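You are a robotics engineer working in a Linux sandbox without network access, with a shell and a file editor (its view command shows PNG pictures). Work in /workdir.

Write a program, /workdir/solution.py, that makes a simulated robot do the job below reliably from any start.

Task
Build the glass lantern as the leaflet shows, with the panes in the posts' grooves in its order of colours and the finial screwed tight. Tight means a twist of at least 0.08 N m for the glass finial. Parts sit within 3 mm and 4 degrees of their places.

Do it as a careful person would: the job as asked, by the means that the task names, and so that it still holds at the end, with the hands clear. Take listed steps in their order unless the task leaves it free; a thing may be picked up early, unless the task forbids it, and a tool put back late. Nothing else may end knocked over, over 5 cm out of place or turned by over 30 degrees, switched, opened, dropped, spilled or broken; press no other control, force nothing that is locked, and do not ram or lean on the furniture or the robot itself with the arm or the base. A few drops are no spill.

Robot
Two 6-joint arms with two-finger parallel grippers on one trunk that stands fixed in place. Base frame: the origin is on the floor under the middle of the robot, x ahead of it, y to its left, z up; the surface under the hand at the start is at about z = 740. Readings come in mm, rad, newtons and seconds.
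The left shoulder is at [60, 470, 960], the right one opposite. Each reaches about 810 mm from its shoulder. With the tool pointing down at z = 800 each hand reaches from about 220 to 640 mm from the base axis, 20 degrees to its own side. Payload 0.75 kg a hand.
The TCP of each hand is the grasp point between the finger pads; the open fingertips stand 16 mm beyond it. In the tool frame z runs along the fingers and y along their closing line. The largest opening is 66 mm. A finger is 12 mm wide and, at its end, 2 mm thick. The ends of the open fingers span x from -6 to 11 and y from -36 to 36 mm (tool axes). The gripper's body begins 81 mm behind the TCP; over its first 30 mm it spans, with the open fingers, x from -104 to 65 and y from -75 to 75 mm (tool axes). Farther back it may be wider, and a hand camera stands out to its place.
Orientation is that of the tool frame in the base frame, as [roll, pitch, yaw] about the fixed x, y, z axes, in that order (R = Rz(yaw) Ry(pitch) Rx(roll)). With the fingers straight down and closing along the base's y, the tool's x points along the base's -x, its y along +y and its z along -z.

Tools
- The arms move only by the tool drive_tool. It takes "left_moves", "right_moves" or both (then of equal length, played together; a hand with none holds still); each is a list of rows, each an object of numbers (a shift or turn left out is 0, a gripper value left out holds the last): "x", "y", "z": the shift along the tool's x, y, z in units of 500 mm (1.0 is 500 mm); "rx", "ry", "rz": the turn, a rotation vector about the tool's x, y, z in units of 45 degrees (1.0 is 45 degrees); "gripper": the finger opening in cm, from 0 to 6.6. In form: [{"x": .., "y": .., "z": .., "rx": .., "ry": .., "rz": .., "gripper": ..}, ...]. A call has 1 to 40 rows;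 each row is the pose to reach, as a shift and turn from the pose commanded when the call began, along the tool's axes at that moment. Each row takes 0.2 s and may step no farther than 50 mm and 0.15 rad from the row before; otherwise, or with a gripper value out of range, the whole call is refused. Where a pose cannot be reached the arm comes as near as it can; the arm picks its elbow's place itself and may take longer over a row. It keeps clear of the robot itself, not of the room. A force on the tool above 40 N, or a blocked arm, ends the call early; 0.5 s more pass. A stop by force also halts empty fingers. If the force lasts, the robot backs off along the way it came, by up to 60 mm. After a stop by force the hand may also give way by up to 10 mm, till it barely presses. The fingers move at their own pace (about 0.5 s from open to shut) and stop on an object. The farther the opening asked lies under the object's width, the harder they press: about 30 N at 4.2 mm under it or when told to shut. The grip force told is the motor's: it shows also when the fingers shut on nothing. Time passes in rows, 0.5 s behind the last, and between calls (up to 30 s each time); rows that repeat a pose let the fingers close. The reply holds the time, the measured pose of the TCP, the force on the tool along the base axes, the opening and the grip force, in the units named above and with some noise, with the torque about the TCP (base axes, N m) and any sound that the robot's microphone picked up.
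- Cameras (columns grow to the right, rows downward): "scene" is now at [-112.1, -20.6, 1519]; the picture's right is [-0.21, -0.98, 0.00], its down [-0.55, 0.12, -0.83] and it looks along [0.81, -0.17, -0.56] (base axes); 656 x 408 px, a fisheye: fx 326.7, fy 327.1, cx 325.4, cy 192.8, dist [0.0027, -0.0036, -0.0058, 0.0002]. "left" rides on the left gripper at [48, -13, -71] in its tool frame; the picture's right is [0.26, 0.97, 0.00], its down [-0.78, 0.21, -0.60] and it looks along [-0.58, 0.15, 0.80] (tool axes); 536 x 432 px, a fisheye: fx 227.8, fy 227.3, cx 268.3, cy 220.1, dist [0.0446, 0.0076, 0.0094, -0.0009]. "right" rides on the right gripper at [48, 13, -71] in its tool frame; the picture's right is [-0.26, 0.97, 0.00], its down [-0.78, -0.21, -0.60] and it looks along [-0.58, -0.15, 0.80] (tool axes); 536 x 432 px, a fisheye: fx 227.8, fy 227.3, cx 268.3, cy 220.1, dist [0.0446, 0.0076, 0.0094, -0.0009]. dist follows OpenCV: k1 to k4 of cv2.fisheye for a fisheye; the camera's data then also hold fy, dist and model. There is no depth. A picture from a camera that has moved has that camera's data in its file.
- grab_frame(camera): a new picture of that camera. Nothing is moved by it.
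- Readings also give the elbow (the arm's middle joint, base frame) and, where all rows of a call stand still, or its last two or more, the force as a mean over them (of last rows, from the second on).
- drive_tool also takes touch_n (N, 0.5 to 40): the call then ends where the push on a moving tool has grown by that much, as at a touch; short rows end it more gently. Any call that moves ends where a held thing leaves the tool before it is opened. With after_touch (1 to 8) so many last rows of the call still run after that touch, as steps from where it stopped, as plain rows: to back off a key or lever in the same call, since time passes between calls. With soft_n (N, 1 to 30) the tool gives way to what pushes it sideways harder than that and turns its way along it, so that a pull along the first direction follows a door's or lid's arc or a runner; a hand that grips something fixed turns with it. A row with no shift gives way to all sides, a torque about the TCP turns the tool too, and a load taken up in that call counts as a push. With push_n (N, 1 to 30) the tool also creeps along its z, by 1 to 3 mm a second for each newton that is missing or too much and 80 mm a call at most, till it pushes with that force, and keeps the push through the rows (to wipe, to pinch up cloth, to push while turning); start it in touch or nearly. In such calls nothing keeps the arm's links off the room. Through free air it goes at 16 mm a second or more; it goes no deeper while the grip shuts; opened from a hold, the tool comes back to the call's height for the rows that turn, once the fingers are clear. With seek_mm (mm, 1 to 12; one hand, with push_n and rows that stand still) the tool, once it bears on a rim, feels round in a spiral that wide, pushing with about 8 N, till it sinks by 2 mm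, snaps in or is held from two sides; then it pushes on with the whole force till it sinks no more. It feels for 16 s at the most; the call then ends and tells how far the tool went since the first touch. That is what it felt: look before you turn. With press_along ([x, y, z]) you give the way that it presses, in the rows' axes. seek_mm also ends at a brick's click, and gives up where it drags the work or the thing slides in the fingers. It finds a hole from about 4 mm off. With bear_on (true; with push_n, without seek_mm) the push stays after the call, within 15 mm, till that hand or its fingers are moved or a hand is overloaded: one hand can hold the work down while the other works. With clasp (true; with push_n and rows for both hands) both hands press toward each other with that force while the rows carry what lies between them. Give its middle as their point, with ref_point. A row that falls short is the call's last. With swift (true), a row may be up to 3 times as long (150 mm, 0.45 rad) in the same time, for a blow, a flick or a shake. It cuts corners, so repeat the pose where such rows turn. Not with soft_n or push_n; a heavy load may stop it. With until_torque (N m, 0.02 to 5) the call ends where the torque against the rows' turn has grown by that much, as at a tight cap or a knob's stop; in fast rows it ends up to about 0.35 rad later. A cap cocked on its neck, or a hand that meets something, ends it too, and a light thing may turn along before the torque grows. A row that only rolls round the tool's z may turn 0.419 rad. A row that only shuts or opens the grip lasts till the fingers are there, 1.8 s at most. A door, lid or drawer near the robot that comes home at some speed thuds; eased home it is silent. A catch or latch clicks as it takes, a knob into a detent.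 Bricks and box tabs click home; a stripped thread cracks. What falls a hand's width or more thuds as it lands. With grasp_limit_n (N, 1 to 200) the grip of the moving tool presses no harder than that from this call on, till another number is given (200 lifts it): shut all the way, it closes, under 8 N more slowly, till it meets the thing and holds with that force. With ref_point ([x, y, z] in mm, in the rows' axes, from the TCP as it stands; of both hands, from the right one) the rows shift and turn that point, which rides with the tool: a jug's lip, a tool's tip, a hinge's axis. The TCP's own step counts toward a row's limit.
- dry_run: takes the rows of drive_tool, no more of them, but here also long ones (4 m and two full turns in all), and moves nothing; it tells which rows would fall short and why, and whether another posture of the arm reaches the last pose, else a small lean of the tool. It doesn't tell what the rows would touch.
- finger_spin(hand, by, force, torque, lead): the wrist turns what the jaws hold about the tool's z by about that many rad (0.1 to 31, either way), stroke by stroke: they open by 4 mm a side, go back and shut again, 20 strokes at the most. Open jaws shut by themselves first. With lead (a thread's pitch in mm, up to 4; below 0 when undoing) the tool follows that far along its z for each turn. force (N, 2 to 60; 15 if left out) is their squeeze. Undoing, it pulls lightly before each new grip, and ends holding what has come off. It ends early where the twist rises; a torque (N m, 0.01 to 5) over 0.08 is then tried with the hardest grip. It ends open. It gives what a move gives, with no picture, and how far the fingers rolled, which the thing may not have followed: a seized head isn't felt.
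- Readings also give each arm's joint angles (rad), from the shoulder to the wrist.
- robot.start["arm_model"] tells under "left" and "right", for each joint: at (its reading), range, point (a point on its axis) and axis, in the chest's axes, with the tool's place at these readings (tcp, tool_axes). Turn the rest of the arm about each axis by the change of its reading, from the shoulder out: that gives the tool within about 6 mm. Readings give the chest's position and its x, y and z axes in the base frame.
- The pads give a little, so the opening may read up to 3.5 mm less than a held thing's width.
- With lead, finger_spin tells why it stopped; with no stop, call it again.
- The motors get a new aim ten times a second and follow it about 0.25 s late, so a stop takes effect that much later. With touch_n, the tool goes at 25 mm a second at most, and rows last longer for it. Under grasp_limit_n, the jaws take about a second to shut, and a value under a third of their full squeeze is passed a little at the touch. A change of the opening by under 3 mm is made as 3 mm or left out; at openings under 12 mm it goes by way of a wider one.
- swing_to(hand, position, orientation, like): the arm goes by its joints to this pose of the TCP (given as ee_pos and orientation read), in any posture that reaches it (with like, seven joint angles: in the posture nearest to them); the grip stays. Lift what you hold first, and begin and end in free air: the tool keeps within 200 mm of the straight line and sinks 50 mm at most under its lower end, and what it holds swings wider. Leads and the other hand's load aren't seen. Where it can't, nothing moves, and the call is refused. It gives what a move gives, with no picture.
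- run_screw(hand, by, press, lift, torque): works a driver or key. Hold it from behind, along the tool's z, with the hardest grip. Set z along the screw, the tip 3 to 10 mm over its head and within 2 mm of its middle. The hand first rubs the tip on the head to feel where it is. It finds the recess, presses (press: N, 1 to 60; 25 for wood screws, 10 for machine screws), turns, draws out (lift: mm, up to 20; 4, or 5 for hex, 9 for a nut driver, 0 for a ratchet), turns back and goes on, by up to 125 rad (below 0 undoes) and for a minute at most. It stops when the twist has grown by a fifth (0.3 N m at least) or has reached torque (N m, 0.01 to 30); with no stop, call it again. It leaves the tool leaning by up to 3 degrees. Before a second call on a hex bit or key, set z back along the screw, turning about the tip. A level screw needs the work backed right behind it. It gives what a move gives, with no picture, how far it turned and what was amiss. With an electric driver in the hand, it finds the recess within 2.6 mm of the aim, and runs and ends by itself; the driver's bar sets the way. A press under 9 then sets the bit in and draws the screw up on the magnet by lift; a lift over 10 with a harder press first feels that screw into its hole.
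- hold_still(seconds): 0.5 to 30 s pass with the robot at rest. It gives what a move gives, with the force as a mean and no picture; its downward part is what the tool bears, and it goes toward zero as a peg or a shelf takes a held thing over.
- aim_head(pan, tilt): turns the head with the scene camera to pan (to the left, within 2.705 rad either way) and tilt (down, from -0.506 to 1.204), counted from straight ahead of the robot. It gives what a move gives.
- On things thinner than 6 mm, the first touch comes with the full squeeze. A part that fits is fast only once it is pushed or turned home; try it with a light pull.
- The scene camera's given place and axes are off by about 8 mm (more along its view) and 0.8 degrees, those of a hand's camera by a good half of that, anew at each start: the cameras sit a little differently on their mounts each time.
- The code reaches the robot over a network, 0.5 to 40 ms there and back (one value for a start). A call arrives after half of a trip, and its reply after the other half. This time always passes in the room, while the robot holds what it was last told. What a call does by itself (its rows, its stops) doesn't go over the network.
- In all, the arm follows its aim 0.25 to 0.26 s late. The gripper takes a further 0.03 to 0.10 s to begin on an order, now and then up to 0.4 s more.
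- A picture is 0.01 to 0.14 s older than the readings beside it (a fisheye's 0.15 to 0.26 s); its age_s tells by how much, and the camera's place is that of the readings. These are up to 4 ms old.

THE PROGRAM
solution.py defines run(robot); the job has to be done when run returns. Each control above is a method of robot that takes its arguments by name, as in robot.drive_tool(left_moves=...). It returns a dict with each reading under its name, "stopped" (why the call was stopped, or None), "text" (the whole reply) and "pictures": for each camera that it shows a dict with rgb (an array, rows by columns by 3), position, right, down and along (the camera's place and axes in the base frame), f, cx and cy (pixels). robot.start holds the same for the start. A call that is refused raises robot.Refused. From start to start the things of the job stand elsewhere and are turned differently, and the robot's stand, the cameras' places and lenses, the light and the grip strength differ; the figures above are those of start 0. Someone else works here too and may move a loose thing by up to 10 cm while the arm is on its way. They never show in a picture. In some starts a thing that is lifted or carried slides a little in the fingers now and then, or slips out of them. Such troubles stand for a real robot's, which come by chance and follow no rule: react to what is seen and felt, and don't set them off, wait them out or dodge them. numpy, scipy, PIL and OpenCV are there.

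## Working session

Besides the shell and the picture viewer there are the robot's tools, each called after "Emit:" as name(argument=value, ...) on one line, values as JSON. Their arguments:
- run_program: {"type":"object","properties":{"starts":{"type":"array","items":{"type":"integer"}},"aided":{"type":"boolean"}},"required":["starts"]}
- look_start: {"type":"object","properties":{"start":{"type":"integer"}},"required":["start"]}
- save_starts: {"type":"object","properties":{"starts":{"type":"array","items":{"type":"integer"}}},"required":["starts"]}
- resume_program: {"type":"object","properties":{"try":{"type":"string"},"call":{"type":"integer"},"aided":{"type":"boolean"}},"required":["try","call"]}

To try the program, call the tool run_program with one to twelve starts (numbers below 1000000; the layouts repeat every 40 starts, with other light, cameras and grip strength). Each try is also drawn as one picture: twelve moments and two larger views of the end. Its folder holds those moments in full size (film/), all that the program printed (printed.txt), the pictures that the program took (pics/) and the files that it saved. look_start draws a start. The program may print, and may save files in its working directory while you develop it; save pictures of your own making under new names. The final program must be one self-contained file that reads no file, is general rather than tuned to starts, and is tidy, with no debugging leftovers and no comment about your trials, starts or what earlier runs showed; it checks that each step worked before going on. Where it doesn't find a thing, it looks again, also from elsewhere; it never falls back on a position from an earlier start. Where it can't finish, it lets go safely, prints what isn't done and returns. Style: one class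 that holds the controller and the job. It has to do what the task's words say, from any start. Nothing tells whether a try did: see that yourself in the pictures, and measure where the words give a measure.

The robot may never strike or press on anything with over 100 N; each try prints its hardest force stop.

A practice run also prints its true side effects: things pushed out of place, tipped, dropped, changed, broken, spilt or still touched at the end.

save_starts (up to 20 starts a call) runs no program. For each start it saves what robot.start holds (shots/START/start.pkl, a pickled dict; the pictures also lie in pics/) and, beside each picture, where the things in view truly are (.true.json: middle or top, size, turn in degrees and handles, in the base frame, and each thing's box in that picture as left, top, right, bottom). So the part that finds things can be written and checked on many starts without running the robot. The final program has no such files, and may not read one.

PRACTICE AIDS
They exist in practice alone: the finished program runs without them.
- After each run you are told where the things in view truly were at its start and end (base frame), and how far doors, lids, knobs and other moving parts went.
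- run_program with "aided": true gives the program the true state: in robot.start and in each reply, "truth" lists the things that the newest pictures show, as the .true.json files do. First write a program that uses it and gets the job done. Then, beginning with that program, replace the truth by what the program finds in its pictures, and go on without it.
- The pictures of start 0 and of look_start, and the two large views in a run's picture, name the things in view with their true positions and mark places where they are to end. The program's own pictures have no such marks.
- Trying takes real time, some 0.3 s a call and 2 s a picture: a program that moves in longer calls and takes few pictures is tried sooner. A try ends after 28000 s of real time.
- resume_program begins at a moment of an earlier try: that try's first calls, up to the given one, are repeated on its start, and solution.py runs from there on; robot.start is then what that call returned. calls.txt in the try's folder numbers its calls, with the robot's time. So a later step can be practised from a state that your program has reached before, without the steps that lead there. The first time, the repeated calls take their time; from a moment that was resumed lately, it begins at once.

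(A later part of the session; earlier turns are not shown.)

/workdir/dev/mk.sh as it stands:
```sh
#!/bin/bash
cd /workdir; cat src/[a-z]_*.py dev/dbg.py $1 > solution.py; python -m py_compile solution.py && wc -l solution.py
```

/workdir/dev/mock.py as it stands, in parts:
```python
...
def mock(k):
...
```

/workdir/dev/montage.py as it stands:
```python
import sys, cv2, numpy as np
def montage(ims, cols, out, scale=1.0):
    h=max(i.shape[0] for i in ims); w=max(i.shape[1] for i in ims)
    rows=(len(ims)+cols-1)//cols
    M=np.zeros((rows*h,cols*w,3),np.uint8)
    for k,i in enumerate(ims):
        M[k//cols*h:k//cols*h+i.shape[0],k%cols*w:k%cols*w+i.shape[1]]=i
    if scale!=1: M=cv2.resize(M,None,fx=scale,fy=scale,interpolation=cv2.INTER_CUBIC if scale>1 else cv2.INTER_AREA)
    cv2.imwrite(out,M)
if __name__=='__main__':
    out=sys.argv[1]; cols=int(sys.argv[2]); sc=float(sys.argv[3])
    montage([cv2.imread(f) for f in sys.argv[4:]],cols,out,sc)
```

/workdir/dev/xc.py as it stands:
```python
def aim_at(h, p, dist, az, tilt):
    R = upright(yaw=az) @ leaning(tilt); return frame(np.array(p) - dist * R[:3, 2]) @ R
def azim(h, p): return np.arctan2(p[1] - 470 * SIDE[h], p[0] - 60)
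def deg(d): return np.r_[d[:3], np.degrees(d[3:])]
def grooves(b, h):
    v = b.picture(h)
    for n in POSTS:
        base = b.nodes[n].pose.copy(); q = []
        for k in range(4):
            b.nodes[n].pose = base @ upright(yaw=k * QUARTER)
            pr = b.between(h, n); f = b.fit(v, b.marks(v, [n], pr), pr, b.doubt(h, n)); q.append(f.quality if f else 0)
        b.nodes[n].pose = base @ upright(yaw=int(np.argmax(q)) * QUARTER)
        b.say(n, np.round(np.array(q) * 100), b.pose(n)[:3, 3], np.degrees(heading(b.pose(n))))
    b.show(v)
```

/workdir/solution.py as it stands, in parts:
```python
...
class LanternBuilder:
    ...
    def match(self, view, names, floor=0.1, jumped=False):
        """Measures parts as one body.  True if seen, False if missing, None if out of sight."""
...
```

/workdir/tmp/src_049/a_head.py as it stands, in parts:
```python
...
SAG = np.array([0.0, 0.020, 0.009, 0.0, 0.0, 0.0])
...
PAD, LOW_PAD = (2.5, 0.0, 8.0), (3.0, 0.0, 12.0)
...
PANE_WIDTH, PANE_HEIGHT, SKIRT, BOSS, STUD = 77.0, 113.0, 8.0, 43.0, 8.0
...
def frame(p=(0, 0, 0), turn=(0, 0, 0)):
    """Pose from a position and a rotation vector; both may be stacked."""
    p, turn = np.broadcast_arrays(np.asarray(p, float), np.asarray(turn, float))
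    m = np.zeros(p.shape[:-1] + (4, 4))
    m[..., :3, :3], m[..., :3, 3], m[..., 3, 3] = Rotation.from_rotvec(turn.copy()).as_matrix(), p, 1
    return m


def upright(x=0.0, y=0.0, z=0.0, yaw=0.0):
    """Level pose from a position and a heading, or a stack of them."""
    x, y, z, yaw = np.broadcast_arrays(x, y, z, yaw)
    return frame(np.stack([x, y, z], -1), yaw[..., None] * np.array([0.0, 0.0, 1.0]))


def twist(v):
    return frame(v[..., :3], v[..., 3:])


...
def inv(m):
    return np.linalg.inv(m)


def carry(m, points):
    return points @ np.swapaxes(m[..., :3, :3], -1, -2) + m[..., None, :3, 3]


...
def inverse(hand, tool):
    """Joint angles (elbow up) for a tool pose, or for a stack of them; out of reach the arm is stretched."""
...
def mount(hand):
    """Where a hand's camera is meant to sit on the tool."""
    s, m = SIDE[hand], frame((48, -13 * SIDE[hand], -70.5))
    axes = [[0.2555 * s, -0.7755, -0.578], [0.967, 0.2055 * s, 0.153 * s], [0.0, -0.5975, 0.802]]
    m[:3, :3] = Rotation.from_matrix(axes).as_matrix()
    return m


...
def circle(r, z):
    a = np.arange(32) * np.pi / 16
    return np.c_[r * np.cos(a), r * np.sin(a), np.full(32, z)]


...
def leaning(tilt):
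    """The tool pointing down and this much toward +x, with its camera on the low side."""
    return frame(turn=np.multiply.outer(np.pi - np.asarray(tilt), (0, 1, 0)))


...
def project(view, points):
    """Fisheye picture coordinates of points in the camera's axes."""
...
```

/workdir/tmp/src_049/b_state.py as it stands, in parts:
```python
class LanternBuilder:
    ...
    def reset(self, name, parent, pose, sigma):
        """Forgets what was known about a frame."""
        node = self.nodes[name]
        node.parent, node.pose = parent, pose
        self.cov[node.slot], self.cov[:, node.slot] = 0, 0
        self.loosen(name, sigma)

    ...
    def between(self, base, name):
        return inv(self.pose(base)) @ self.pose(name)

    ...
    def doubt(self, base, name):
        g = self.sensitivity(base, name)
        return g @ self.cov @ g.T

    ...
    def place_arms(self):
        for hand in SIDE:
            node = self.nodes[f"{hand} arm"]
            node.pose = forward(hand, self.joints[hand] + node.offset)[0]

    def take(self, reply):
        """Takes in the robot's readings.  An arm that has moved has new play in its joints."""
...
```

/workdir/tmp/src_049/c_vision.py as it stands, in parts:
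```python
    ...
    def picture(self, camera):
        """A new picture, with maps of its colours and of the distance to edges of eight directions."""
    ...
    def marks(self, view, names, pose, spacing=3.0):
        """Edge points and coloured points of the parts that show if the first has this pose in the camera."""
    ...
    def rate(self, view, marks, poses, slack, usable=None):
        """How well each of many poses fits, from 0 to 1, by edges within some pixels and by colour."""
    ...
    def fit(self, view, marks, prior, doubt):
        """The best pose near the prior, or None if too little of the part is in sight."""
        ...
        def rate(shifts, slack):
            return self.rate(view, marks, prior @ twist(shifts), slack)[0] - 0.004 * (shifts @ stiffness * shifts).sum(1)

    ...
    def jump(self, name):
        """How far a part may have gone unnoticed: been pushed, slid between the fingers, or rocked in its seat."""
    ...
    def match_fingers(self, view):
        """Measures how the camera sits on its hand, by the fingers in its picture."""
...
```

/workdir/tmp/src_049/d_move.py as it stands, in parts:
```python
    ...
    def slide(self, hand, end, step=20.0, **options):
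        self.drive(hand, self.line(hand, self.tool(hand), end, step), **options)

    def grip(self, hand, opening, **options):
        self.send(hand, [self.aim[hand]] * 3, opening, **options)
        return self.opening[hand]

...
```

```bash
cd /workdir; cat src/b_state.py; sed -n 1,110p src/a_head.py; sed -n 265,404p src/a_head.py
```

```text
class LanternBuilder:
    """The controller and the job."""

    def __init__(self, robot):
        self.robot, self.reading = robot, robot.start
        self.random = np.random.default_rng(0)
        self.shapes, self.grasps = make_shapes(), make_grasps()
        self.nodes, self.cov = {}, np.zeros((0, 0))
        self.joints, self.aim, self.opening, self.casts = {}, {}, {}, {}
        self.doubtful, self.seated, self.held = {}, set(), None
        self.front, self.turn, self.moves = None, 0, Counter()
        self.add("head", None, np.eye(4), (0, 0, 0, 0, 0, 0))
        self.add("scene", "head", np.eye(4), (6, 6, 10, 0.012, 0.012, 0.012))
        for hand in SIDE:
            self.add(f"{hand} shoulder", None, np.eye(4), (4, 4, 3, 0.001, 0.001, 0))
            self.add(f"{hand} arm", f"{hand} shoulder", np.eye(4), (0.02, 0.015, 0.015, 0.05, 0.03, 0.03))
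            self.nodes[f"{hand} arm"].offset = np.zeros(6)
            self.add(f"{hand} tool", f"{hand} arm", np.eye(4), (0, 0, 0, 0, 0, 0))
            self.add(hand, f"{hand} tool", mount(hand), (3, 3, 5, 0.006, 0.006, 0.006))
        self.take(robot.start)

    # ------------------------------------------------------------------ what is known

    def add(self, name, parent, pose, sigma, kind=None):
        """Enters a frame, whose pose is relative to its parent, with six uncertainties."""
        slot = slice(len(self.cov), len(self.cov) + 6)
        self.cov = np.pad(self.cov, (0, 6))
        self.nodes[name] = SimpleNamespace(parent=parent, pose=pose, slot=slot, offset=None, colour=None,
                                           kind=kind, shape=self.shapes.get(kind), found=False, visited=[])
        self.loosen(name, sigma)

    def loosen(self, name, sigma):
        slot = self.nodes[name].slot
        self.cov[slot, slot] += np.diag(np.square(sigma) + 1e-12)

    def reset(self, name, parent, pose, sigma):
        """Forgets what was known about a frame."""
        node = self.nodes[name]
        node.parent, node.pose = parent, pose
        self.cov[node.slot], self.cov[:, node.slot] = 0, 0
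        self.loosen(name, sigma)

    def pose(self, name):
        if name is None:
            return np.eye(4)
        return self.pose(self.nodes[name].parent) @ self.nodes[name].pose

    def between(self, base, name):
        return inv(self.pose(base)) @ self.pose(name)

    def sensitivity(self, base, name):
        """How the errors in the filter move a frame, in its own axes, against another."""
        out = np.zeros((6, len(self.cov)))
        for link, sign in ((name, 1), (base, -1)):
            while link is not None:
                node = self.nodes[link]
                if node.offset is None:
                    out[:, node.slot] += sign * adjoint(self.pose(link))
                else:
                    hand = link.split()[0]
                    _, points, axes = forward(hand, self.joints[hand] + node.offset)
                    out[:, node.slot] += sign * adjoint(self.pose(node.parent)) @ np.c_[np.cross(points, axes), axes].T
                link = node.parent
        return adjoint(inv(self.pose(name))) @ out

    def doubt(self, base, name):
        g = self.sensitivity(base, name)
        return g @ self.cov @ g.T

    def observe(self, base, name, pose, sigma):
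        """Takes in that one frame has this pose in another."""
        shift = untwist(inv(self.between(base, name)) @ pose)
        self.correct(self.sensitivity(base, name), shift, np.diag(np.square(sigma)))

    def correct(self, g, shift, noise):
        """The filter's update for a measured shift, to which the errors contribute by g."""
        gain = self.cov @ g.T @ np.linalg.inv(g @ self.cov @ g.T + noise)
        change, keep = gain @ shift, np.eye(len(self.cov)) - gain @ g
        self.cov = keep @ self.cov @ keep.T + gain @ noise @ gain.T
        for node in self.nodes.values():
            if node.offset is None:
                node.pose = node.pose @ twist(change[node.slot])
            else:
                node.offset += change[node.slot]
        self.place_arms()

    def attach(self, name, parent):
        """Lets a part ride with another frame from now on."""
        node, step = self.nodes[name], np.eye(len(self.cov))
        step[node.slot] = self.sensitivity(parent, name)
        node.pose, node.parent = self.between(parent, name), parent
        self.cov = step @ self.cov @ step.T

    def slacken(self, name, play):
        """Allows for a part having slid by about so much.  In a hand it stays midway between the pads, square to them."""
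        node = self.nodes[name]
        self.loosen(name, np.multiply(play, (1, 1, 1, 0.012, 0.012, 0.012)))
        if node.parent in TOOLS:
            closing, middle = node.pose[1, :3], carry(inv(node.pose), np.array([PAD])) * (0, 0, 1)
            face = np.cross((0, 0, 1), closing.round())
            slopes = np.array([np.r_[closing, np.cross(middle[0], closing)], np.r_[0, 0, 0, np.cross(face, closing)]])
            self.correct(slopes @ self.sensitivity(node.parent, name), [-carry(node.pose, middle)[0, 1], -face @ closing],
                         np.diag(np.square((0.3, 0.009 if name in POSTS + PANES else 1e3))))

    def family(self, name):
        """A part and all that stand in it."""
        return [name] + [m for n, node in self.nodes.items() if node.parent == name for m in self.family(n)]

    @contextmanager
    def imagine(self, name, pose):
        """Lets a part be elsewhere for the length of a thought."""
        node = self.nodes[name]
        kept, node.pose = node.pose, pose
        try:
            yield
        finally:
            node.pose = kept

    def is_fallen(self, name):
        return self.pose(name)[2, 2] < 0.85

    def parts(self, without=()):
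        return [n for n, node in self.nodes.items() if node.found and n not in without]

    def place_arms(self):
        for hand in SIDE:
            node = self.nodes[f"{hand} arm"]
            node.pose = forward(hand, self.joints[hand] + node.offset)[0]

    def take(self, reply):
        """Takes in the robot's readings.  An arm that has moved has new play in its joints."""
        self.reading = reply
        for hand in SIDE:
            tool = frame(reply[f"{hand}_ee_pos"], Rotation.from_euler("xyz", reply[f"{hand}_orientation"]).as_rotvec())
            q = inverse(hand, tool)
            travel = np.abs(q - self.joints.get(hand, q + 1)).max()
            self.joints[hand], self.opening[hand] = q, reply[f"{hand}_grip_width"]
            if travel > 0.003:
                self.reset(f"{hand} tool", f"{hand} arm", np.eye(4), (0.5, 0.5, 0.5, 0.002, 0.002, 0.002))
                self.loosen(f"{hand} arm", np.full(6, 0.0007 * min(1.0, travel) ** 0.5))
        self.place_arms()
        return reply

    def solids(self, names):
        return [placed(body, self.pose(n)) for n in names for body in self.nodes[n].shape.solids]

    def robot_solids(self, camera):
        """What of the robot can block a camera's sight."""
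        out = []
        for hand in SIDE:
            tool = self.pose(f"{hand} tool")
            out += [placed(body, tool) for body in finger_solids(self.opening[hand])]
            if hand != camera:
                out += [placed(body, tool) for body in gripper_solids(hand, OPEN)[-3:]]
                _, points, _ = forward(hand, self.joints[hand])
                cube, spine = grid((-45, 45), (-45, 45), (-45, 45)), [*points[1:4], tool[:3, 3] - 130 * tool[:3, 2]]
                out += [solid(a + cube, b + cube) for a, b in zip(spine, spine[1:])]
        return out

"""Builds the glass lantern: tea light, four posts, four panes, roof and finial.

The arms are soft and read some degrees off, so one Kalman filter holds the pose of every
part together with the errors of joints and cameras.  It is fed by fitting edge models of
the parts to the pictures.  The last millimetre of each fit is found by touch.
Units: mm, rad, N.  Poses are 4x4 matrices; a part's origin is the middle of its foot.
"""
from collections import Counter
from contextlib import contextmanager, suppress
from functools import cache
from itertools import permutations, product
from types import SimpleNamespace

import cv2
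import numpy as np
from scipy.spatial import ConvexHull
from scipy.spatial.transform import Rotation

SIDE = {"left": 1, "right": -1}
TOOLS = [f"{hand} tool" for hand in SIDE]
TABLE = 740.0
QUARTER = np.pi / 2

# The arms: link lengths, joint limits with a reserve, how far each joint sags and sticks, and N mm per rad.
SHOULDER, UPPER_ARM, FOREARM, HAND = (60.0, 470.0, 960.0), (59.5, 0.0, 300.0), 300.0, 199.8
JOINT_LOW = np.array([-2.0, -1.5, 0.38, -2.7, 0.18, -2.95])
JOINT_HIGH = np.array([2.4, 1.2, 2.9, 2.7, 2.15, 2.95])
SAG = np.array([0.0, 0.020, 0.009, 0.0, 0.0, 0.0])
STICK = np.array([0.0045, 0.012, 0.006, 0.0015, 0.0015, 0.0035])
STIFFNESS = np.array([80e3, 230e3, 170e3, 85e3, 100e3, 25e3])
OPEN = 66.0
PAD, LOW_PAD = (2.5, 0.0, 8.0), (3.0, 0.0, 12.0)
# Outer corners of the gripper; each must stay ahead of the robot's own body or above it.
BULK = np.array([(x, side * y, z, 1.0) for x, y in ((-104, 30), (35, 75)) for side in (1, -1) for z in (-81, -131)])
BODY_FRONT, BODY_TOP = 195.0, 835.0

# Edges of one finger that its own camera sees (tool axes, y from the pad).
FINGER_EDGES = np.array([
    [[6.1, 0.17, 16.86], [-0.35, 0.04, 16.58]], [[-3.08, 0.41, 13.1], [-24.94, 6.37, -48.7]],
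    [[8.22, 3.3, 14.78], [17.74, 22.78, -31.64]], [[9.08, 6.48, -40.32], [6.63, 4.29, -25.24]],
    [[11.2, 6.74, -44.32], [17.4, 7.38, -50.85]], [[14.31, 7.75, -55.22], [6.66, 7.72, -55.23]]])

# The parts.
PLINTH_HEIGHT, SOCKET, TENON, POST_LENGTH = 24.0, 43.0, 14.0, 129.0
PANE_WIDTH, PANE_HEIGHT, SKIRT, BOSS, STUD = 77.0, 113.0, 8.0, 43.0, 8.0
# The finial: its height on the roof when home, the thread's length, the twist to reach (N m), half a wrist stroke.
FINIAL_HOME, THREAD, TWIST, STROKE = 45.5, 6.5, 0.15, 2.8
POSTS = [f"post {i}" for i in range(4)]
PANES = [f"pane {i}" for i in range(4)]
LARGE, SMALL = ("plinth", "roof", "pane stand", "post stand"), ("tea light", "finial")
LOOSE = ("roof", "tea light", "finial")
# Places on the table that are kept free, and for what.
PLACES = {"site": "plinth", "stand's home": "pane stand", "stand's goal": "pane stand"}
# How a part may come to rest after a fall: the height of what it is on, and its tilt.
RESTS = {"finial": ((0, 1.15), (0, QUARTER), (0, np.pi)), "tea light": ((PLINTH_HEIGHT, 0), (0, QUARTER)),
         "post": ((8, 0), (8, 0.4), (0, 1.35), (0, QUARTER)), "pane": ((6, 0), (PLINTH_HEIGHT, 0)), "roof": ((135, 0),)}
# The leaflet: colours round the lantern, anticlockwise from above, and the order of fitting.
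AROUND = ("teal", "yellow", "red", "blue")
FITTING = ("blue", "red", "yellow", "teal")

# Colours against the table's white, as logs: brightness, red / green, green / blue; mean and spread.
COLOURS = {
    "walnut": ((-0.85, 0.27, 0.24), (0.25, 0.08, 0.10)),
    "oak": ((-0.60, 0.23, 0.40), (0.35, 0.09, 0.14)),
    "pine": ((-0.35, 0.17, 0.30), (0.25, 0.07, 0.10)),
    "slate": ((-1.15, 0.00, -0.02), (0.30, 0.07, 0.08)),
    "ivory": ((0.08, 0.04, 0.08), (0.10, 0.04, 0.05)),
    "flame": ((-0.35, 0.22, 0.70), (0.35, 0.15, 0.40)),
    "brass": ((-0.70, 0.22, 0.85), (0.70, 0.12, 0.35)),
    "yellow": ((-0.50, 0.21, 0.85), (0.35, 0.12, 0.25)),
    "red": ((-1.15, 0.90, 0.42), (0.40, 0.35, 0.25)),
    "blue": ((-0.75, -0.22, -0.55), (0.40, 0.20, 0.30)),
    "teal": ((-0.55, -0.70, 0.03), (0.45, 0.35, 0.13)),
}


class Setback(Exception):
    """A step did not work."""


def frame(p=(0, 0, 0), turn=(0, 0, 0)):
    """Pose from a position and a rotation vector; both may be stacked."""
    p, turn = np.broadcast_arrays(np.asarray(p, float), np.asarray(turn, float))
    m = np.zeros(p.shape[:-1] + (4, 4))
    m[..., :3, :3], m[..., :3, 3], m[..., 3, 3] = Rotation.from_rotvec(turn.copy()).as_matrix(), p, 1
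    return m


def upright(x=0.0, y=0.0, z=0.0, yaw=0.0):
    """Level pose from a position and a heading, or a stack of them."""
    x, y, z, yaw = np.broadcast_arrays(x, y, z, yaw)
    return frame(np.stack([x, y, z], -1), yaw[..., None] * np.array([0.0, 0.0, 1.0]))


def twist(v):
    return frame(v[..., :3], v[..., 3:])


def untwist(m):
    return np.r_[m[:3, 3], Rotation.from_matrix(m[:3, :3]).as_rotvec()]


def inv(m):
    return np.linalg.inv(m)


def carry(m, points):
    return points @ np.swapaxes(m[..., :3, :3], -1, -2) + m[..., None, :3, 3]


                   {"teal": np.r_[circle(9, 20)[::4], [(0, 0, 23)]], "brass": circle(6, 2)[::6]}, [knob], 0)

    return {"plinth": plinth, "post": post, "roof": roof, "tea light": light, "finial": finial,
            "pane": block(PANE_WIDTH / 2, 2, PANE_HEIGHT, {"glass": grid((-28, 0, 28), (0,), (60, 100))}),
            "post stand": block(110, 35, 22, {"pine": grid((-100, -55, 0, 55, 100), (-26, 26), (22,))}),
            "pane stand": block(108, 60, 26, {"pine": grid((-100, 0, 100), (-53, 0, 53), (26,))})}


@cache
def finger_solids(opening):
    out = []
    for s in (1, -1):
        blade = np.array([(-2, 0, 17), (7.6, 0, 17), (-2, 2.4, 17), (7.6, 2.4, 17), (-26, 6.5, -53), (11, 6.5, -44),
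                          (-26, 26, -40), (19, 25, -36), (19, 7, -53)])
        for corners in (blade, grid((-27, 21), (7, 42), (-38, -81))):
            out.append(solid((corners + (0, opening / 2, 0)) * (1, s, 1)))
    return out


@cache
def gripper_solids(hand, opening):
    rail, bracket = solid(grid((-35, 35), (-75, 75), (-81, -125))), solid(grid((-104, 40), (-30, 30), (-81, -150)))
    camera = solid(carry(mount(hand), grid((-14, 14), (-14, 14), (-22, 4))))
    return finger_solids(opening) + [rail, bracket, camera]


def leaning(tilt):
    """The tool pointing down and this much toward +x, with its camera on the low side."""
    return frame(turn=np.multiply.outer(np.pi - np.asarray(tilt), (0, 1, 0)))


def grasps(height, width, headings, tilts, best, shifts=0, pad=PAD):
    """Ways to take a part at this height, shifted from its middle for each tilt: tool poses in its frame, and costs."""
    turn, tilt = grid(np.arange(headings) * 2 * np.pi / headings, tilts).T
    poses = upright(z=height, yaw=turn) @ upright(np.resize(shifts, len(tilt))) @ leaning(tilt) @ inv(frame(pad))
    return SimpleNamespace(poses=poses, cost=0.6 * np.square(tilt - best), width=width,
                           opening=min(width + 20, OPEN) if width else OPEN)


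def is_poised(tools):
    """Which tool poses come from above, with the fingers closing level and the gripper's body off the table."""
    return (tools[..., 2, 2] < 0) & (np.abs(tools[..., 2, :2] + (0.07, 0)) < (0.74, 0.3)).all(-1)


def worth(ease, options):
    """How good grasps are that leave the joints this much ease; -1 if out of reach."""
    return np.where(ease > 0.03, np.minimum(ease, 3 * ease - 0.3) - options.cost, -1)


def loss(score):
    return np.square(0.55 - score)


def held_at(options, places):
    """The same grasps about each of several places in a part."""
    return SimpleNamespace(poses=(places[:, None] @ options.poses).reshape(-1, 4, 4),
                           cost=np.tile(options.cost, len(places)), width=options.width, opening=options.opening)


def pickups(heights, width, headings):
    """Ways to take a fallen part: square to its axis, at one of these heights and with any lean."""
    tilts = np.arange(0.45, 2.6, 0.075)
    options = grasps(0, width, headings, np.r_[tilts, -tilts], 0, pad=LOW_PAD)
    options.opening = width + 14
    return held_at(options, upright(z=heights))


def make_grasps():
    tilts = np.array([0, 0.15, 0.3, 0.45, 0.6, 0.68, 0.75, 0.83, 0.9])
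    return {"plinth": grasps(PLINTH_HEIGHT + 4, 45, 12, tilts, 0.1, pad=(4, 0, 14)),
            "tea light": grasps(16, 38, 24, tilts, 0.1, pad=(3, 0, 10)),
            "post": grasps(POST_LENGTH - 21, 18, 4, tilts, 0.2),
            "pane": grasps(PANE_HEIGHT - 17, 4, 2, tilts[:8], 0.15, np.maximum(50 * tilts[:8] - 27, 0)),
            "roof": grasps(36, 32, 12, tilts, 0.1),
            "finial": grasps(18, 28, 24, tilts, 0.0, pad=(2, 0, 11)),
            "fallen post": pickups((82, 108, 56, 30), 18, 4),
            "fallen tea light": pickups((11,), 38, 12),
            "fallen finial": pickups((17,), 28, 12),
            "raising": grasps(POST_LENGTH - 21, 18, 4, tilts[4:], 0.6, pad=LOW_PAD),
            "screwing": grasps(17, 28, 24, (0,), 0.0, pad=(0, 0, 8)),
            "pulling": grasps(55, 4, 1, tilts[3:7], 0.5, -22),
            "pushing": grasps(13, 0, 1, tilts[2:7], 0.4, -5, pad=(-2, 0, 17))}


QUARTERS = upright(yaw=np.arange(4) * QUARTER)
# The ways round that a post can fill the same room.
POST_WAYS = np.r_[QUARTERS, frame((0, 0, POST_LENGTH + TENON), (0, np.pi, 0)) @ QUARTERS]
# Where the parts belong, in the plinth's frame.
POST_SEATS = QUARTERS @ upright(-SOCKET, -SOCKET, PLINTH_HEIGHT - TENON)
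PANE_SEATS = (QUARTERS[:, None] @ upright(0, -SOCKET, PLINTH_HEIGHT) @ QUARTERS[::2]).reshape(8, 4, 4)
ROOF_SEATS = QUARTERS @ upright(z=PLINTH_HEIGHT - TENON + POST_LENGTH - SKIRT)
LIGHT_SEATS = upright(z=PLINTH_HEIGHT, yaw=np.arange(12) * np.pi / 6)
FINIAL_SEATS = LIGHT_SEATS @ upright(z=ROOF_SEATS[0, 2, 3] + FINIAL_HOME - PLINTH_HEIGHT)
# Close fits (for a pane, its stand): their depth, the part's half diagonal, and how it is worked in.
FITS = {"post": SimpleNamespace(depth=TENON, radius=7.3, tilt=0.24, off=-3, on=1, push=1.6, caught=1.5),
        "pane": SimpleNamespace(depth=20, radius=28.6, tilt=0.12, off=-4, on=1, push=1.6, caught=1.5),
        "tea light": SimpleNamespace(depth=6, radius=19.2, tilt=0.1, off=-3, on=1, push=1.6, caught=1.2),
        "roof": SimpleNamespace(depth=SKIRT, radius=76, tilt=0.05, off=5, on=-4, push=0, caught=0)}
CORNERS = np.arange(0.5, 4) * QUARTER
SEATS = {"roof": ROOF_SEATS, "tea light": LIGHT_SEATS, "finial": FINIAL_SEATS}


def tipped(fit):
    """A part's poses on the rim of its fit, tipped toward each corner."""
    return frame((0, 0, fit.depth), fit.tilt * np.c_[-np.sin(CORNERS), np.cos(CORNERS), 0 * CORNERS])


def project(view, points):
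    """Fisheye picture coordinates of points in the camera's axes."""
    r = np.hypot(points[..., 0], points[..., 1]) + 1e-9
    t = np.arctan2(r, points[..., 2])
    k, t2 = view.dist, t * t
    d = t * (1 + t2 * (k[0] + t2 * (k[1] + t2 * (k[2] + t2 * k[3])))) / r
    return points[..., :2] * d[..., None] * view.focal + view.centre


def pixels(view, uv):
    """Row and column of each picture point, held within the picture."""
    uv = np.clip(uv + 0.5, 0, np.array(view.open.shape[::-1]) - 1).astype(int)
    return uv[..., 1], uv[..., 0]


def exposed(eye, points, solids):
    """The points in a body that none of its other solids hides."""
    for body in solids:
        within = (points @ body.faces[:, :3].T + body.faces[:, 3]).max(1) < 0.3
        points = points[within | ~hidden(eye, points, [body], -0.3)]
    return points


def hidden(eye, points, solids, grown):
    """Which points lie behind or in one of the solids, each grown by that much."""
    out, rays = np.zeros(len(points), bool), points - eye
    for body in solids:
        slope = rays @ body.faces[:, :3].T + 1e-12
        t = (grown - body.faces[:, 3] - body.faces[:, :3] @ eye) / slope
        out |= np.where(slope < 0, t, 0).max(1).clip(0) < np.where(slope > 0, t, 1).min(1).clip(None, 1)
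    return out
```

```bash
cd /workdir/dev; cat > r1.py <<'EOF'
from mock import *
from PIL import Image
P='/workdir/runs/051_start533/pics/'
b=mock(13)
for n,node in b.nodes.items(): node.found=False
class R:
    def grab_frame(s,camera): return {'pictures':{camera:s.d}}
b.robot=R()
def load(k):
    d=json.load(open(P+f'{k}_right.json')); d['rgb']=np.array(Image.open(P+f'{k}_right.png').convert('RGB')); b.robot.d=d
    cam=np.eye(4); cam[:3,:3]=Rotation.from_matrix(np.c_[d['right'],d['down'],d['along']]).as_matrix(); cam[:3,3]=d['position']
    tool=cam@inv(mount('right')); b.joints['right']=inverse('right',tool); b.opening['right']=3.4; b.place_arms(); return tool
print('tool poses in plinth frame')
pl=upright(300,-11,740,np.radians(105))
name='pane 1'; b.nodes[name].colour='blue'
out=[]
for k in (206,208,210,213,215,217,220,222,224,226,228,231,233,235,237,239,242):
    tool=load(k); t=inv(pl)@tool; q=b.joints['right']
    s=f'{k} tcp {t[:3,3]} z {t[:3,2]} x {t[:3,0]} q {q}'
    if k>=213:
        b.casts={'right':np.array([170,170,165.])}
        b.nodes[name].found=True
        v=b.picture('right')
        if k==213: b.match_fingers(v)
        best=[]
        for x in np.linspace(-30,30,7):
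            for sw in np.linspace(-1.4,1.4,15):
                g=upright(x,0,PANE_HEIGHT-17)@leaning(sw)@inv(frame(PAD))
                b.reset(name,'right tool',inv(g),(.5,.5,.5,.008,.008,.008))
                prior=b.between('right',name); m=b.marks(v,[name],prior)
                if len(m.points)<12: continue
                best.append((b.rate(v,m,prior[None],4.0)[0][0],x,sw))
        fits=[]
        for _,x,sw in sorted(best)[::-1][:12]:
            g=upright(x,0,PANE_HEIGHT-17)@leaning(sw)@inv(frame(PAD)); pose=inv(g)
            for more in (2,1,0):
                b.reset(name,'right tool',pose,(.5,.5,.5,.008,.008,.008)); prior=b.between('right',name); m=b.marks(v,[name],prior)
                f=b.fit(v,m,prior,b.doubt('right',name)+more*b.jump(name))
                if not f: break
                pose=pose@twist(f.shift)
            if f: fits.append((len(m.points)*(f.quality-.6),f.quality,len(m.points),pose))
        fits.sort(key=lambda f:-f[0])
        for sc,qu,n,pose in fits[:2]:
            g=inv(pose)@frame(PAD); w=t@pose
            s+=f'\n     q{qu:.2f} n{n} pad in pane {g[:3,3]} lean {np.arctan2(g[0,2],-g[2,2]):.2f} | pane in plinth {w[:3,3]} up {w[:3,2]}'
        b.reset(name,'right tool',fits[0][3],(.5,.5,.5,.008,.008,.008)); prior=b.between('right',name)
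        im=np.ascontiguousarray(v.rgb.astype(np.uint8)[...,::-1]); 
        for u in project(v,carry(prior,b.marks(v,[name],prior).points)): cv2.circle(im,tuple(u.round().astype(int)),1,(0,255,0),-1)
        out.append(im[:260,130:400])
    print(s,flush=True)
from montage import montage
montage(out,5,'/workdir/tmp/m2.png',1.2)
EOF
timeout 400 python r1.py
```

```text
tool poses in plinth frame
206 tcp [-308.06 -114.51  186.05] z [ 0.26 -0.11 -0.96] x [-0.93  0.26 -0.28] q [ 0.31  0.36  1.56  0.29  1.12 -1.36]
208 tcp [-299.77 -123.7   140.35] z [ 0.26 -0.11 -0.96] x [-0.92  0.27 -0.28] q [ 0.33  0.45  1.57  0.3   1.01 -1.36]
210 tcp [-298.67 -120.71  105.93] z [ 0.26 -0.09 -0.96] x [-0.93  0.26 -0.27] q [ 0.33  0.51  1.61  0.31  0.94 -1.4 ]
213 tcp [-297.64 -118.06  135.61] z [ 0.26 -0.07 -0.96] x [-0.93  0.27 -0.27] q [ 0.33  0.46  1.57  0.3   1.03 -1.37]
     q0.78 n111 pad in pane [  3.    -1.17 111.46] lean 0.02 | pane in plinth [-274.66 -128.94   18.72] up [-0.23  0.11  0.97]
     q0.63 n134 pad in pane [ 13.07  -1.44 108.44] lean -0.07 | pane in plinth [-275.23 -128.47   20.89] up [-0.32  0.14  0.94]
215 tcp [ -8.71 -46.5  268.01] z [ 0.28 -0.01 -0.96] x [-0.96  0.02 -0.28] q [ 0.94  0.55  0.97  0.21  1.44 -0.88]
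     q0.50 n103 pad in pane [-17.38  -0.7   96.95] lean -1.20 | pane in plinth [ 89.18 -48.43 268.52] up [-1.    0.03  0.09]
     q0.51 n116 pad in pane [ 10.85  -0.12 106.01] lean -0.50 | pane in plinth [ 57.81 -47.93 176.55] up [-0.7   0.01  0.71]
217 tcp [-34.59 -51.16 271.07] z [ 0.5  -0.03 -0.87] x [-0.86  0.05 -0.5 ] q [ 0.82  0.39  1.29  0.46  1.18 -1.07]
     q0.59 n46 pad in pane [-21.74  -0.49 105.17] lean -0.47 | pane in plinth [ 67.19 -57.03 224.  ] up [-0.84  0.06  0.54]
     q0.51 n88 pad in pane [-18.42  -0.14  94.38] lean -0.73 | pane in plinth [ 62.56 -57.17 251.49] up [-0.95  0.06  0.31]
220 tcp [-30.86 -43.54 265.05] z [ 0.65 -0.03 -0.76] x [-0.76 -0.   -0.65] q [ 0.78  0.33  1.47  0.69  1.04 -1.32]
     q0.57 n57 pad in pane [-29.02  -3.29  98.5 ] lean -1.02 | pane in plinth [ 65.05 -43.79 301.87] up [-0.99  0.04 -0.16]
     q0.57 n88 pad in pane [ -0.99  -0.59 100.69] lean -1.35 | pane in plinth [ 60.83 -45.24 305.58] up [-0.88  0.02 -0.47]
222 tcp [-40.98 -40.07 260.07] z [ 0.69 -0.02 -0.72] x [-0.72  0.01 -0.69] q [ 0.74  0.31  1.54  0.78  1.02 -1.4 ]
     q0.70 n66 pad in pane [-11.03  -0.44 107.66] lean -1.44 | pane in plinth [ 42.91 -41.09 325.22] up [-0.81  0.01 -0.59]
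     q0.56 n107 pad in pane [10.23 -0.94 99.24] lean -1.09 | pane in plinth [ 60.82 -45.98 269.74] up [-0.96  0.06 -0.27]
224 tcp [-19.61 -42.51 249.33] z [ 0.7  -0.03 -0.71] x [-0.71  0.04 -0.7 ] q [ 0.78  0.35  1.52  0.81  0.96 -1.38]
     q0.78 n199 pad in pane [ -3.41  -0.13 106.7 ] lean 1.09 | pane in plinth [-45.19 -44.84 139.3 ] up [0.31 0.02 0.95]
     q0.65 n45 pad in pane [ -3.37  -2.94 115.08] lean -0.90 | pane in plinth [ 97.95 -51.58 257.81] up [-0.99  0.1  -0.11]
226 tcp [-26.94 -41.98 231.17] z [ 0.84 -0.06 -0.54] x [-0.54  0.03 -0.84] q [ 0.72  0.35  1.71  1.21  0.89 -1.78]
     q0.70 n217 pad in pane [13.28  0.28 77.34] lean -0.15 | pane in plinth [ 43.09 -49.6  180.87] up [-0.91  0.09  0.41]
     q0.69 n186 pad in pane [-23.91   0.27  98.82] lean 1.46 | pane in plinth [-44.09 -40.71 125.63] up [ 0.44 -0.04  0.9 ]
228 tcp [-21.06 -39.95 230.66] z [ 0.91 -0.06 -0.42] x [-0.42  0.01 -0.91] q [ 0.7   0.38  1.76  1.42  0.93 -2.  ]
     q0.75 n148 pad in pane [-3.71 -1.4  76.79] lean -0.18 | pane in plinth [ 60.32 -42.85 209.16] up [-0.97  0.05  0.25]
     q0.69 n184 pad in pane [-20.81  -0.35  97.2 ] lean 1.60 | pane in plinth [-39.09 -36.94 128.69] up [ 0.44 -0.05  0.9 ]
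231 tcp [-27.12 -40.23 257.16] z [ 0.96 -0.06 -0.26] x [-0.26 -0.   -0.96] q [ 0.67  0.37  1.8   1.6   1.04 -2.13]
     q0.80 n216 pad in pane [34.56  1.14 81.83] lean 0.06 | pane in plinth [ 45.64 -47.89 193.31] up [-0.94  0.09  0.33]
     q0.71 n220 pad in pane [19.7  -1.59 75.97] lean -0.15 | pane in plinth [ 53.07 -44.23 224.37] up [-0.99  0.06  0.11]
233 tcp [-12.18 -41.38 254.67] z [ 0.91 -0.07 -0.42] x [-0.42  0.   -0.91] q [ 0.72  0.35  1.72  1.39  0.92 -1.91]
     q0.79 n196 pad in pane [-6.72  0.24 99.37] lean 1.63 | pane in plinth [-47.01 -38.49 158.37] up [ 0.47 -0.04  0.88]
     q0.77 n198 pad in pane [-5.04 -0.19 99.01] lean 1.59 | pane in plinth [-44.25 -39.34 157.64] up [ 0.43 -0.03  0.9 ]
235 tcp [-12.36 -42.34 242.05] z [ 0.91 -0.06 -0.41] x [-0.41 -0.01 -0.91] q [ 0.72  0.38  1.73  1.43  0.92 -1.98]
     q0.80 n196 pad in pane [-7.21  0.36 99.48] lean 1.64 | pane in plinth [-46.25 -40.36 145.26] up [ 0.47 -0.03  0.88]
     q0.80 n196 pad in pane [ -7.17   0.34 100.39] lean 1.64 | pane in plinth [-46.73 -40.34 144.47] up [ 0.47 -0.03  0.88]
237 tcp [ -1.47 -42.8  237.28] z [ 0.93 -0.07 -0.37] x [-0.37 -0.   -0.93] q [ 0.73  0.41  1.73  1.51  0.92 -2.04]
     q0.83 n196 pad in pane [-7.08  0.27 99.53] lean 1.64 | pane in plinth [-31.36 -40.41 139.15] up [ 0.43 -0.04  0.9 ]
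     q0.80 n144 pad in pane [-3.37 -1.07 78.44] lean -0.07 | pane in plinth [ 80.73 -46.73 211.47] up [-0.95  0.06  0.3 ]
239 tcp [-20.94 -39.08 242.11] z [ 0.98 -0.06 -0.17] x [-0.17 -0.02 -0.99] q [ 0.67  0.43  1.83  1.75  1.1  -2.3 ]
     q0.78 n218 pad in pane [29.32 -0.83 79.09] lean 0.03 | pane in plinth [ 58.37 -44.41 194.37] up [-0.98  0.06  0.19]
     q0.69 n182 pad in pane [ 4.49  0.12 82.45] lean 0.12 | pane in plinth [ 64.2  -44.61 210.77] up [-0.96  0.06  0.28]
242 tcp [-24.96 -32.37 224.61] z [ 1.   -0.06  0.04] x [ 0.04 -0.07 -1.  ] q [ 0.66  0.55  1.88  1.95  1.31 -2.56]
     q0.72 n257 pad in pane [31.2  -0.33 83.64] lean 0.54 | pane in plinth [ 41.31 -39.2  155.03] up [-0.88  0.07  0.48]
     q0.58 n167 pad in pane [ 27.95   1.38 113.1 ] lean 0.33 | pane in plinth [ 83.08 -43.26 163.49] up [-0.96  0.07  0.29]
```

View /workdir/tmp/m2.png

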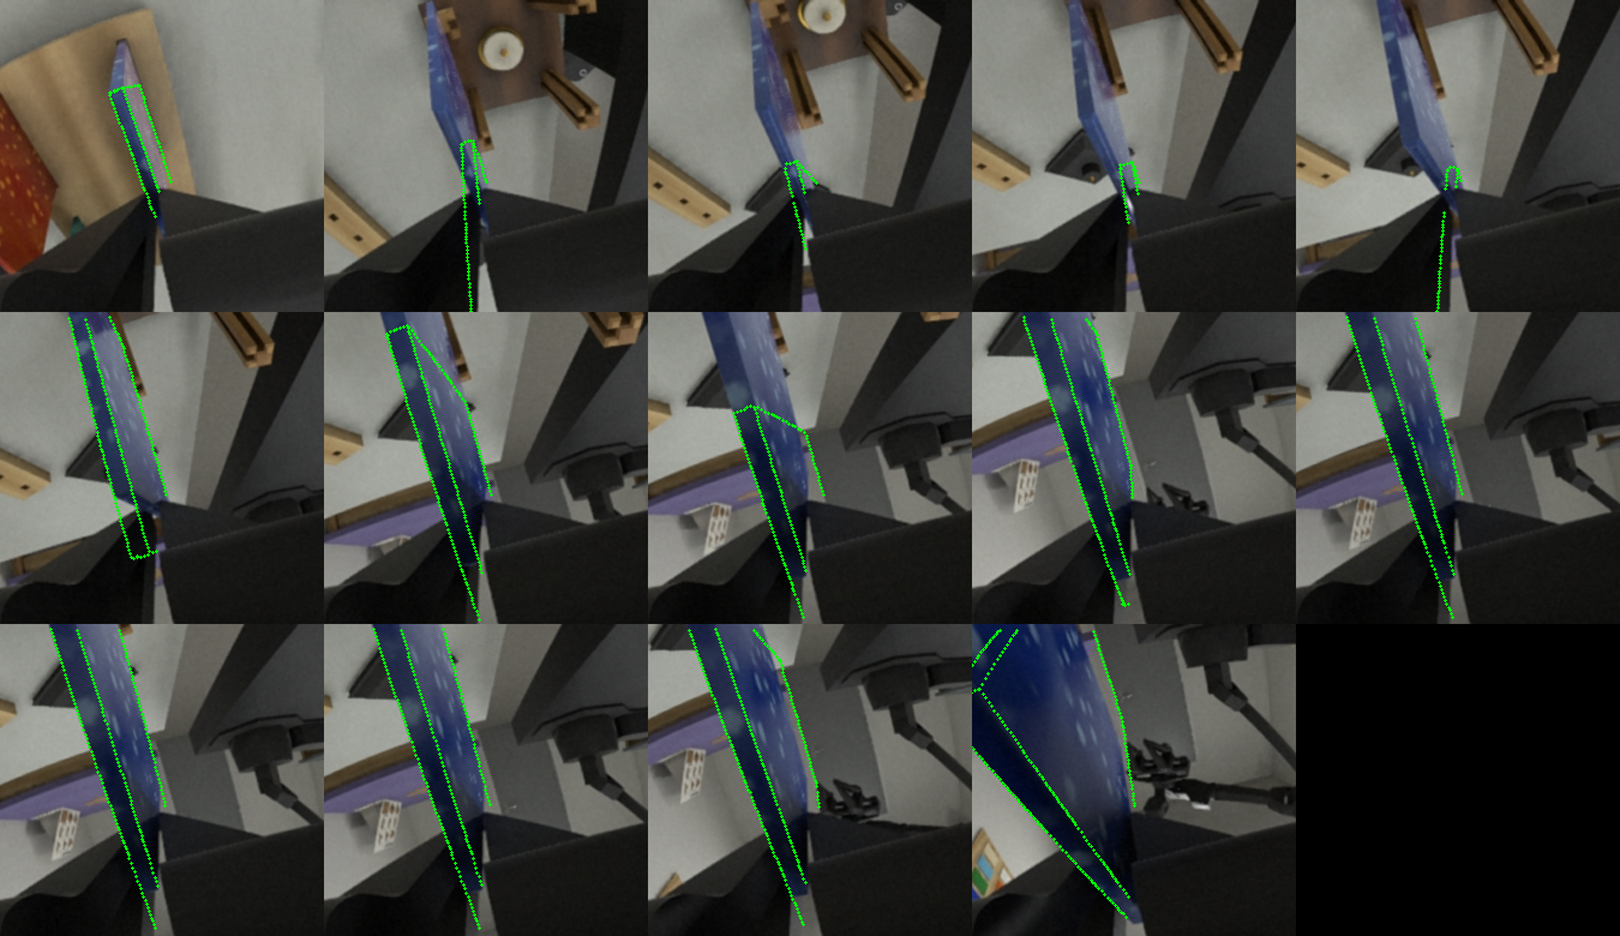

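```bash
cd /workdir; cat > dev/x21.py <<'EOF'
def job(b):
    b.load('052_start533/state159.pkl'); b.take(b.robot.start); h='right'; b.aim[h]=b.joints[h]-SAG
    def tell(tag):
        r=b.robot.grab_frame(camera=h); b.robot.grab_frame(camera='scene')
        t=b.tool(h); print(tag,'tcp',t[:3,3],'z',t[:3,2]*100,'w',b.reading['right_grip_width'],'F',b.reading['right_grip_force'],[ (u['centre'],u['yaw'],u['tilt'],u.get('foot_top_z')) for u in b.truth if 'blue' in u['name']])
    print(b.robot.start['text'][-600:])
    tell('start')
    b.slide(h,upright(z=20)@b.tool(h)); tell('up')
    b.slide(h,b.tool(h)@frame(PAD)@frame(turn=(0,.2,0))@inv(frame(PAD))); tell('+.2')
    b.slide(h,b.tool(h)@frame(PAD)@frame(turn=(0,-.4,0))@inv(frame(PAD))); tell('-.2')
    b.grip(h,0); tell('grip')
    b.slide(h,b.tool(h)@frame(PAD)@frame(turn=(0,.2,0))@inv(frame(PAD))); tell('0')
EOF
dev/mk.sh "dev/xc.py dev/x21.py"
```

```text
2031 solution.py
```

Emit:
resume_program(try="051_start533", call=185, aided=true)

```text
start 533: the program ran to its end; ended at 328 s after 17 calls; force stops 0; side effects: ln blue is still touched; picture: runs/053_start533/film.png
truly, at the start (base frame, mm): lantern plinth middle [372.0, 15.0, 755.0], turned 58.0 degrees; grooved corner post middle [526.0, 270.0, 812.0], turned -70.0 degrees; grooved corner post middle [545.0, 218.0, 812.0], turned -70.0 degrees; grooved corner post middle [565.0, 167.0, 812.0], turned 20.0 degrees; grooved corner post middle [584.0, 115.0, 812.0], turned -160.0 degrees; teal lantern pane middle [582.0, -164.0, 802.0], turned -95.0 degrees; yellow lantern pane middle [503.0, -157.0, 802.0], turned -95.0 degrees; red lantern pane middle [569.0, -275.0, 802.0], turned -95.0 degrees; blue lantern pane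 middle [493.0, -268.0, 802.0], turned -95.0 degrees; battery tea light middle [401.0, -248.0, 759.0], turned -136.0 degrees; lantern roof middle [379.0, 294.0, 765.0], turned 44.0 degrees; glass finial middle [326.0, -267.0, 754.0], turned 73.0 degrees; pane stand middle [536.0, -216.0, 753.0], turned -95.0 degrees
truly, at the end (base frame, mm): lantern plinth middle [304.0, -22.0, 755.0], turned 100.0 degrees; grooved corner post middle [354.0, -56.0, 814.0], turned 100.0 degrees; grooved corner post middle [339.0, 28.0, 814.0], turned -170.0 degrees; grooved corner post middle [269.0, -71.0, 814.0], turned 10.0 degrees; grooved corner post middle [254.0, 13.0, 814.0], turned -79.0 degrees; teal lantern pane middle [582.0, -164.0, 802.0], turned -95.0 degrees; yellow lantern pane middle [503.0, -157.0, 802.0], turned -95.0 degrees; red lantern pane middle [569.0, -275.0, 802.0], turned -95.0 degrees; blue lantern pane middle [351.0, -24.0, 952.0], turned -80.0 degrees; battery tea light middle [305.0, -21.0, 783.0], turned -139.0 degrees; lantern roof middle [379.0, 294.0, 765.0], turned 44.0 degrees; glass finial middle [326.0, -267.0, 754.0], turned 73.0 degrees; pane stand middle [536.0, -216.0, 753.0], turned -95.0 degrees; post stand middle [554.0, 193.0, 751.0], turned -69.0 degrees
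taken
start tcp [ 343.3   -9.9 1011.2] z [ -9.4  27.5 -95.7] w 3.1 F 23.5 [([349.0, -23.0, 941.0], -80.0, 13, [877.0, 1004.0])]
up tcp [ 344.    -9.  1023.9] z [ -9.9  27.1 -95.8] w 3.1 F 24.4 [([350.0, -23.0, 953.0], -79.0, 13, [889.0, 1017.0])]
+.2 tcp [ 346.3   -7.7 1023.5] z [ -6.4   8.2 -99.5] w 3.1 F 23.8 [([355.0, -35.0, 957.0], -79.0, 24, [890.0, 1024.0])]
-.2 tcp [ 347.9  -11.9 1024. ] z [-11.7  45.5 -88.3] w 3.1 F 24.0 [([351.0, -12.0, 952.0], -80.0, 2, [894.0, 1009.0])]
grip tcp [ 347.7  -11.8 1024.2] z [-11.7  45.6 -88.2] w 3.1 F 24.4 [([351.0, -12.0, 952.0], -80.0, 2, [894.0, 1010.0])]
0 tcp [ 345.8   -9.9 1023.1] z [ -9.2  27.1 -95.8] w 3.1 F 24.2 [([351.0, -24.0, 952.0], -80.0, 13, [889.0, 1016.0])]
```

```bash
cd /workdir; cp tmp/final_050.py solution.py; grep -h "NOTE jump" runs/0{3,4,5}*/dbg.txt | sed 's/.*NOTE jump //; s/  */ /g; s/\[ /[/' | awk '{print}' | python -c "
import sys,re,collections
import numpy as np
d=collections.defaultdict(list)
for l in sys.stdin:
    m=re.match(r'(.*?) \[(.*?)\]',l); 
    try: v=np.array(m[2].split(),float)
    except: continue
    d[re.sub(r' \d','',m[1])].append(v)
for k,v in d.items():
    v=np.array(v); big=v[(np.abs(v[:,2])>5)|(np.abs(v[:,3:5]).max(1)>6)]
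    print(k,len(v),'big',len(big))
    for u in big[:25]: print('   ',u)
"; ls runs/0{3,4,5}*/dbg.txt | wc -l;  grep -c "pick pane [0-9]" runs/0{3,4,5}*/dbg.txt | awk -F: '{s+=$2} END {print s}'
```

```text
post stand 22 big 0
pane stand 78 big 0
plinth 18 big 1
    [ 14.1 -18.9 -24.9  -1.9  -0.5  -2.5]
finial 46 big 5
    [ 3.3  1.4 -4.5  7.7  9.3 -1.5]
    [-10.3  -0.3   4.3   0.2  15.9   0.9]
    [  2.4  -3.   -0.8 -10.5   0.4   2.7]
    [-3.3  0.8 -0.   1.3 12.   1.4]
    [-0.5 -0.1 -6.4 -0.2  1.  -0.1]
tea light 9 big 1
    [  0.   -1.  -25.5   0.9  -0.1  -0.1]
post 175 big 12
    [ 0.1  3.9 10.7  2.1  0.3 -0. ]
    [-0.7  0.4 -1.7  7.8 -6.5  0.9]
    [ -1.   -1.  -17.9  -0.5   0.5   0.1]
    [ -2.7   2.8 -26.    1.    3.4  -0.6]
    [-14.2   3.5   7.4  -1.4  -0.1  10.2]
    [ 9.  -2.4  8.6 -0.2 -0.9 -0. ]
    [11.6  1.9  3.1  1.1 -6.9 -0.1]
    [-19.1  -0.7   4.1   0.3   9.2   2.6]
    [-0.4  2.  -5.2 -0.5 -0.1  1.6]
    [ -0.7 -11.6   1.5  -9.2   0.5   0.4]
    [ 1.1 -3.8  7.1  0.5 -0.2 -0. ]
    [ -0.7   0.2 -17.8  -0.3   0.4   0.8]
roof 20 big 8
    [-1.9 -1.1 -7.7  0.1 -0.1 -0. ]
    [-0.4 -0.2  6.9 -1.7  3.1 -0.1]
    [ 0.4 -3.3 -8.1  2.  -0.1  0.1]
    [-0.1  0.9  5.9 -4.9  0.2 -0.2]
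    [ 1.2  0.9 -6.6  2.1 -3.7  0.1]
    [-1.1 -0.7  6.9 -2.1  3.7 -0.4]
    [ 1.4 -0.7 -6.4 -0.2 -0.6 -0. ]
    [ 1.  -0.9  7.2 -1.7 -2.7  0. ]
pane 22 big 13
    [ 1.8 -0.3 -7.8 -0.3 -1.  -0.1]
    [  1.1  -2.7 -23.   -1.5  -0.9   0.2]
    [-1.5  1.2 -6.2  0.7  0.7  0. ]
    [ 0.1  0.  -6.5 -0.1 -0.6  0.1]
    [ 3.4 -0.1 -6.  -0.1 -1.5 -0.1]
    [ 0.4 -0.3 -5.5 -0.2  0.  -0. ]
    [ 0.7  0.5 -6.2  0.4 -0.5 -0. ]
    [ 1.9  0.2 -6.1  0.1 -1.1  0. ]
    [-0.8  0.8 -9.1  0.4  0.3 -0.1]
    [-1.7  0.5 -9.   0.3  1.2  0.2]
    [-1.1 -1.3 11.6 -0.5 -1.6  0.3]
    [13.1 -0.5  4.4 -0.1 -7.8  0.3]
    [ -0.3  -0.6 -10.6  -0.3  -0.4  -0. ]
55
93
```

```bash
cd /workdir; P=runs/051_start533/pics; python dev/montage.py tmp/m1.png 4 0.62 $(for k in 246_scene 248_right 250_right 254_right 259_right 267_right 272_scene 276_right 278_right 286_scene 290_right 296_right 300_scene 306_right 314_scene 322_right 326_scene 334_right 338_right 346_right; do echo $P/$k.png; done)
```

```text
(no output)
```

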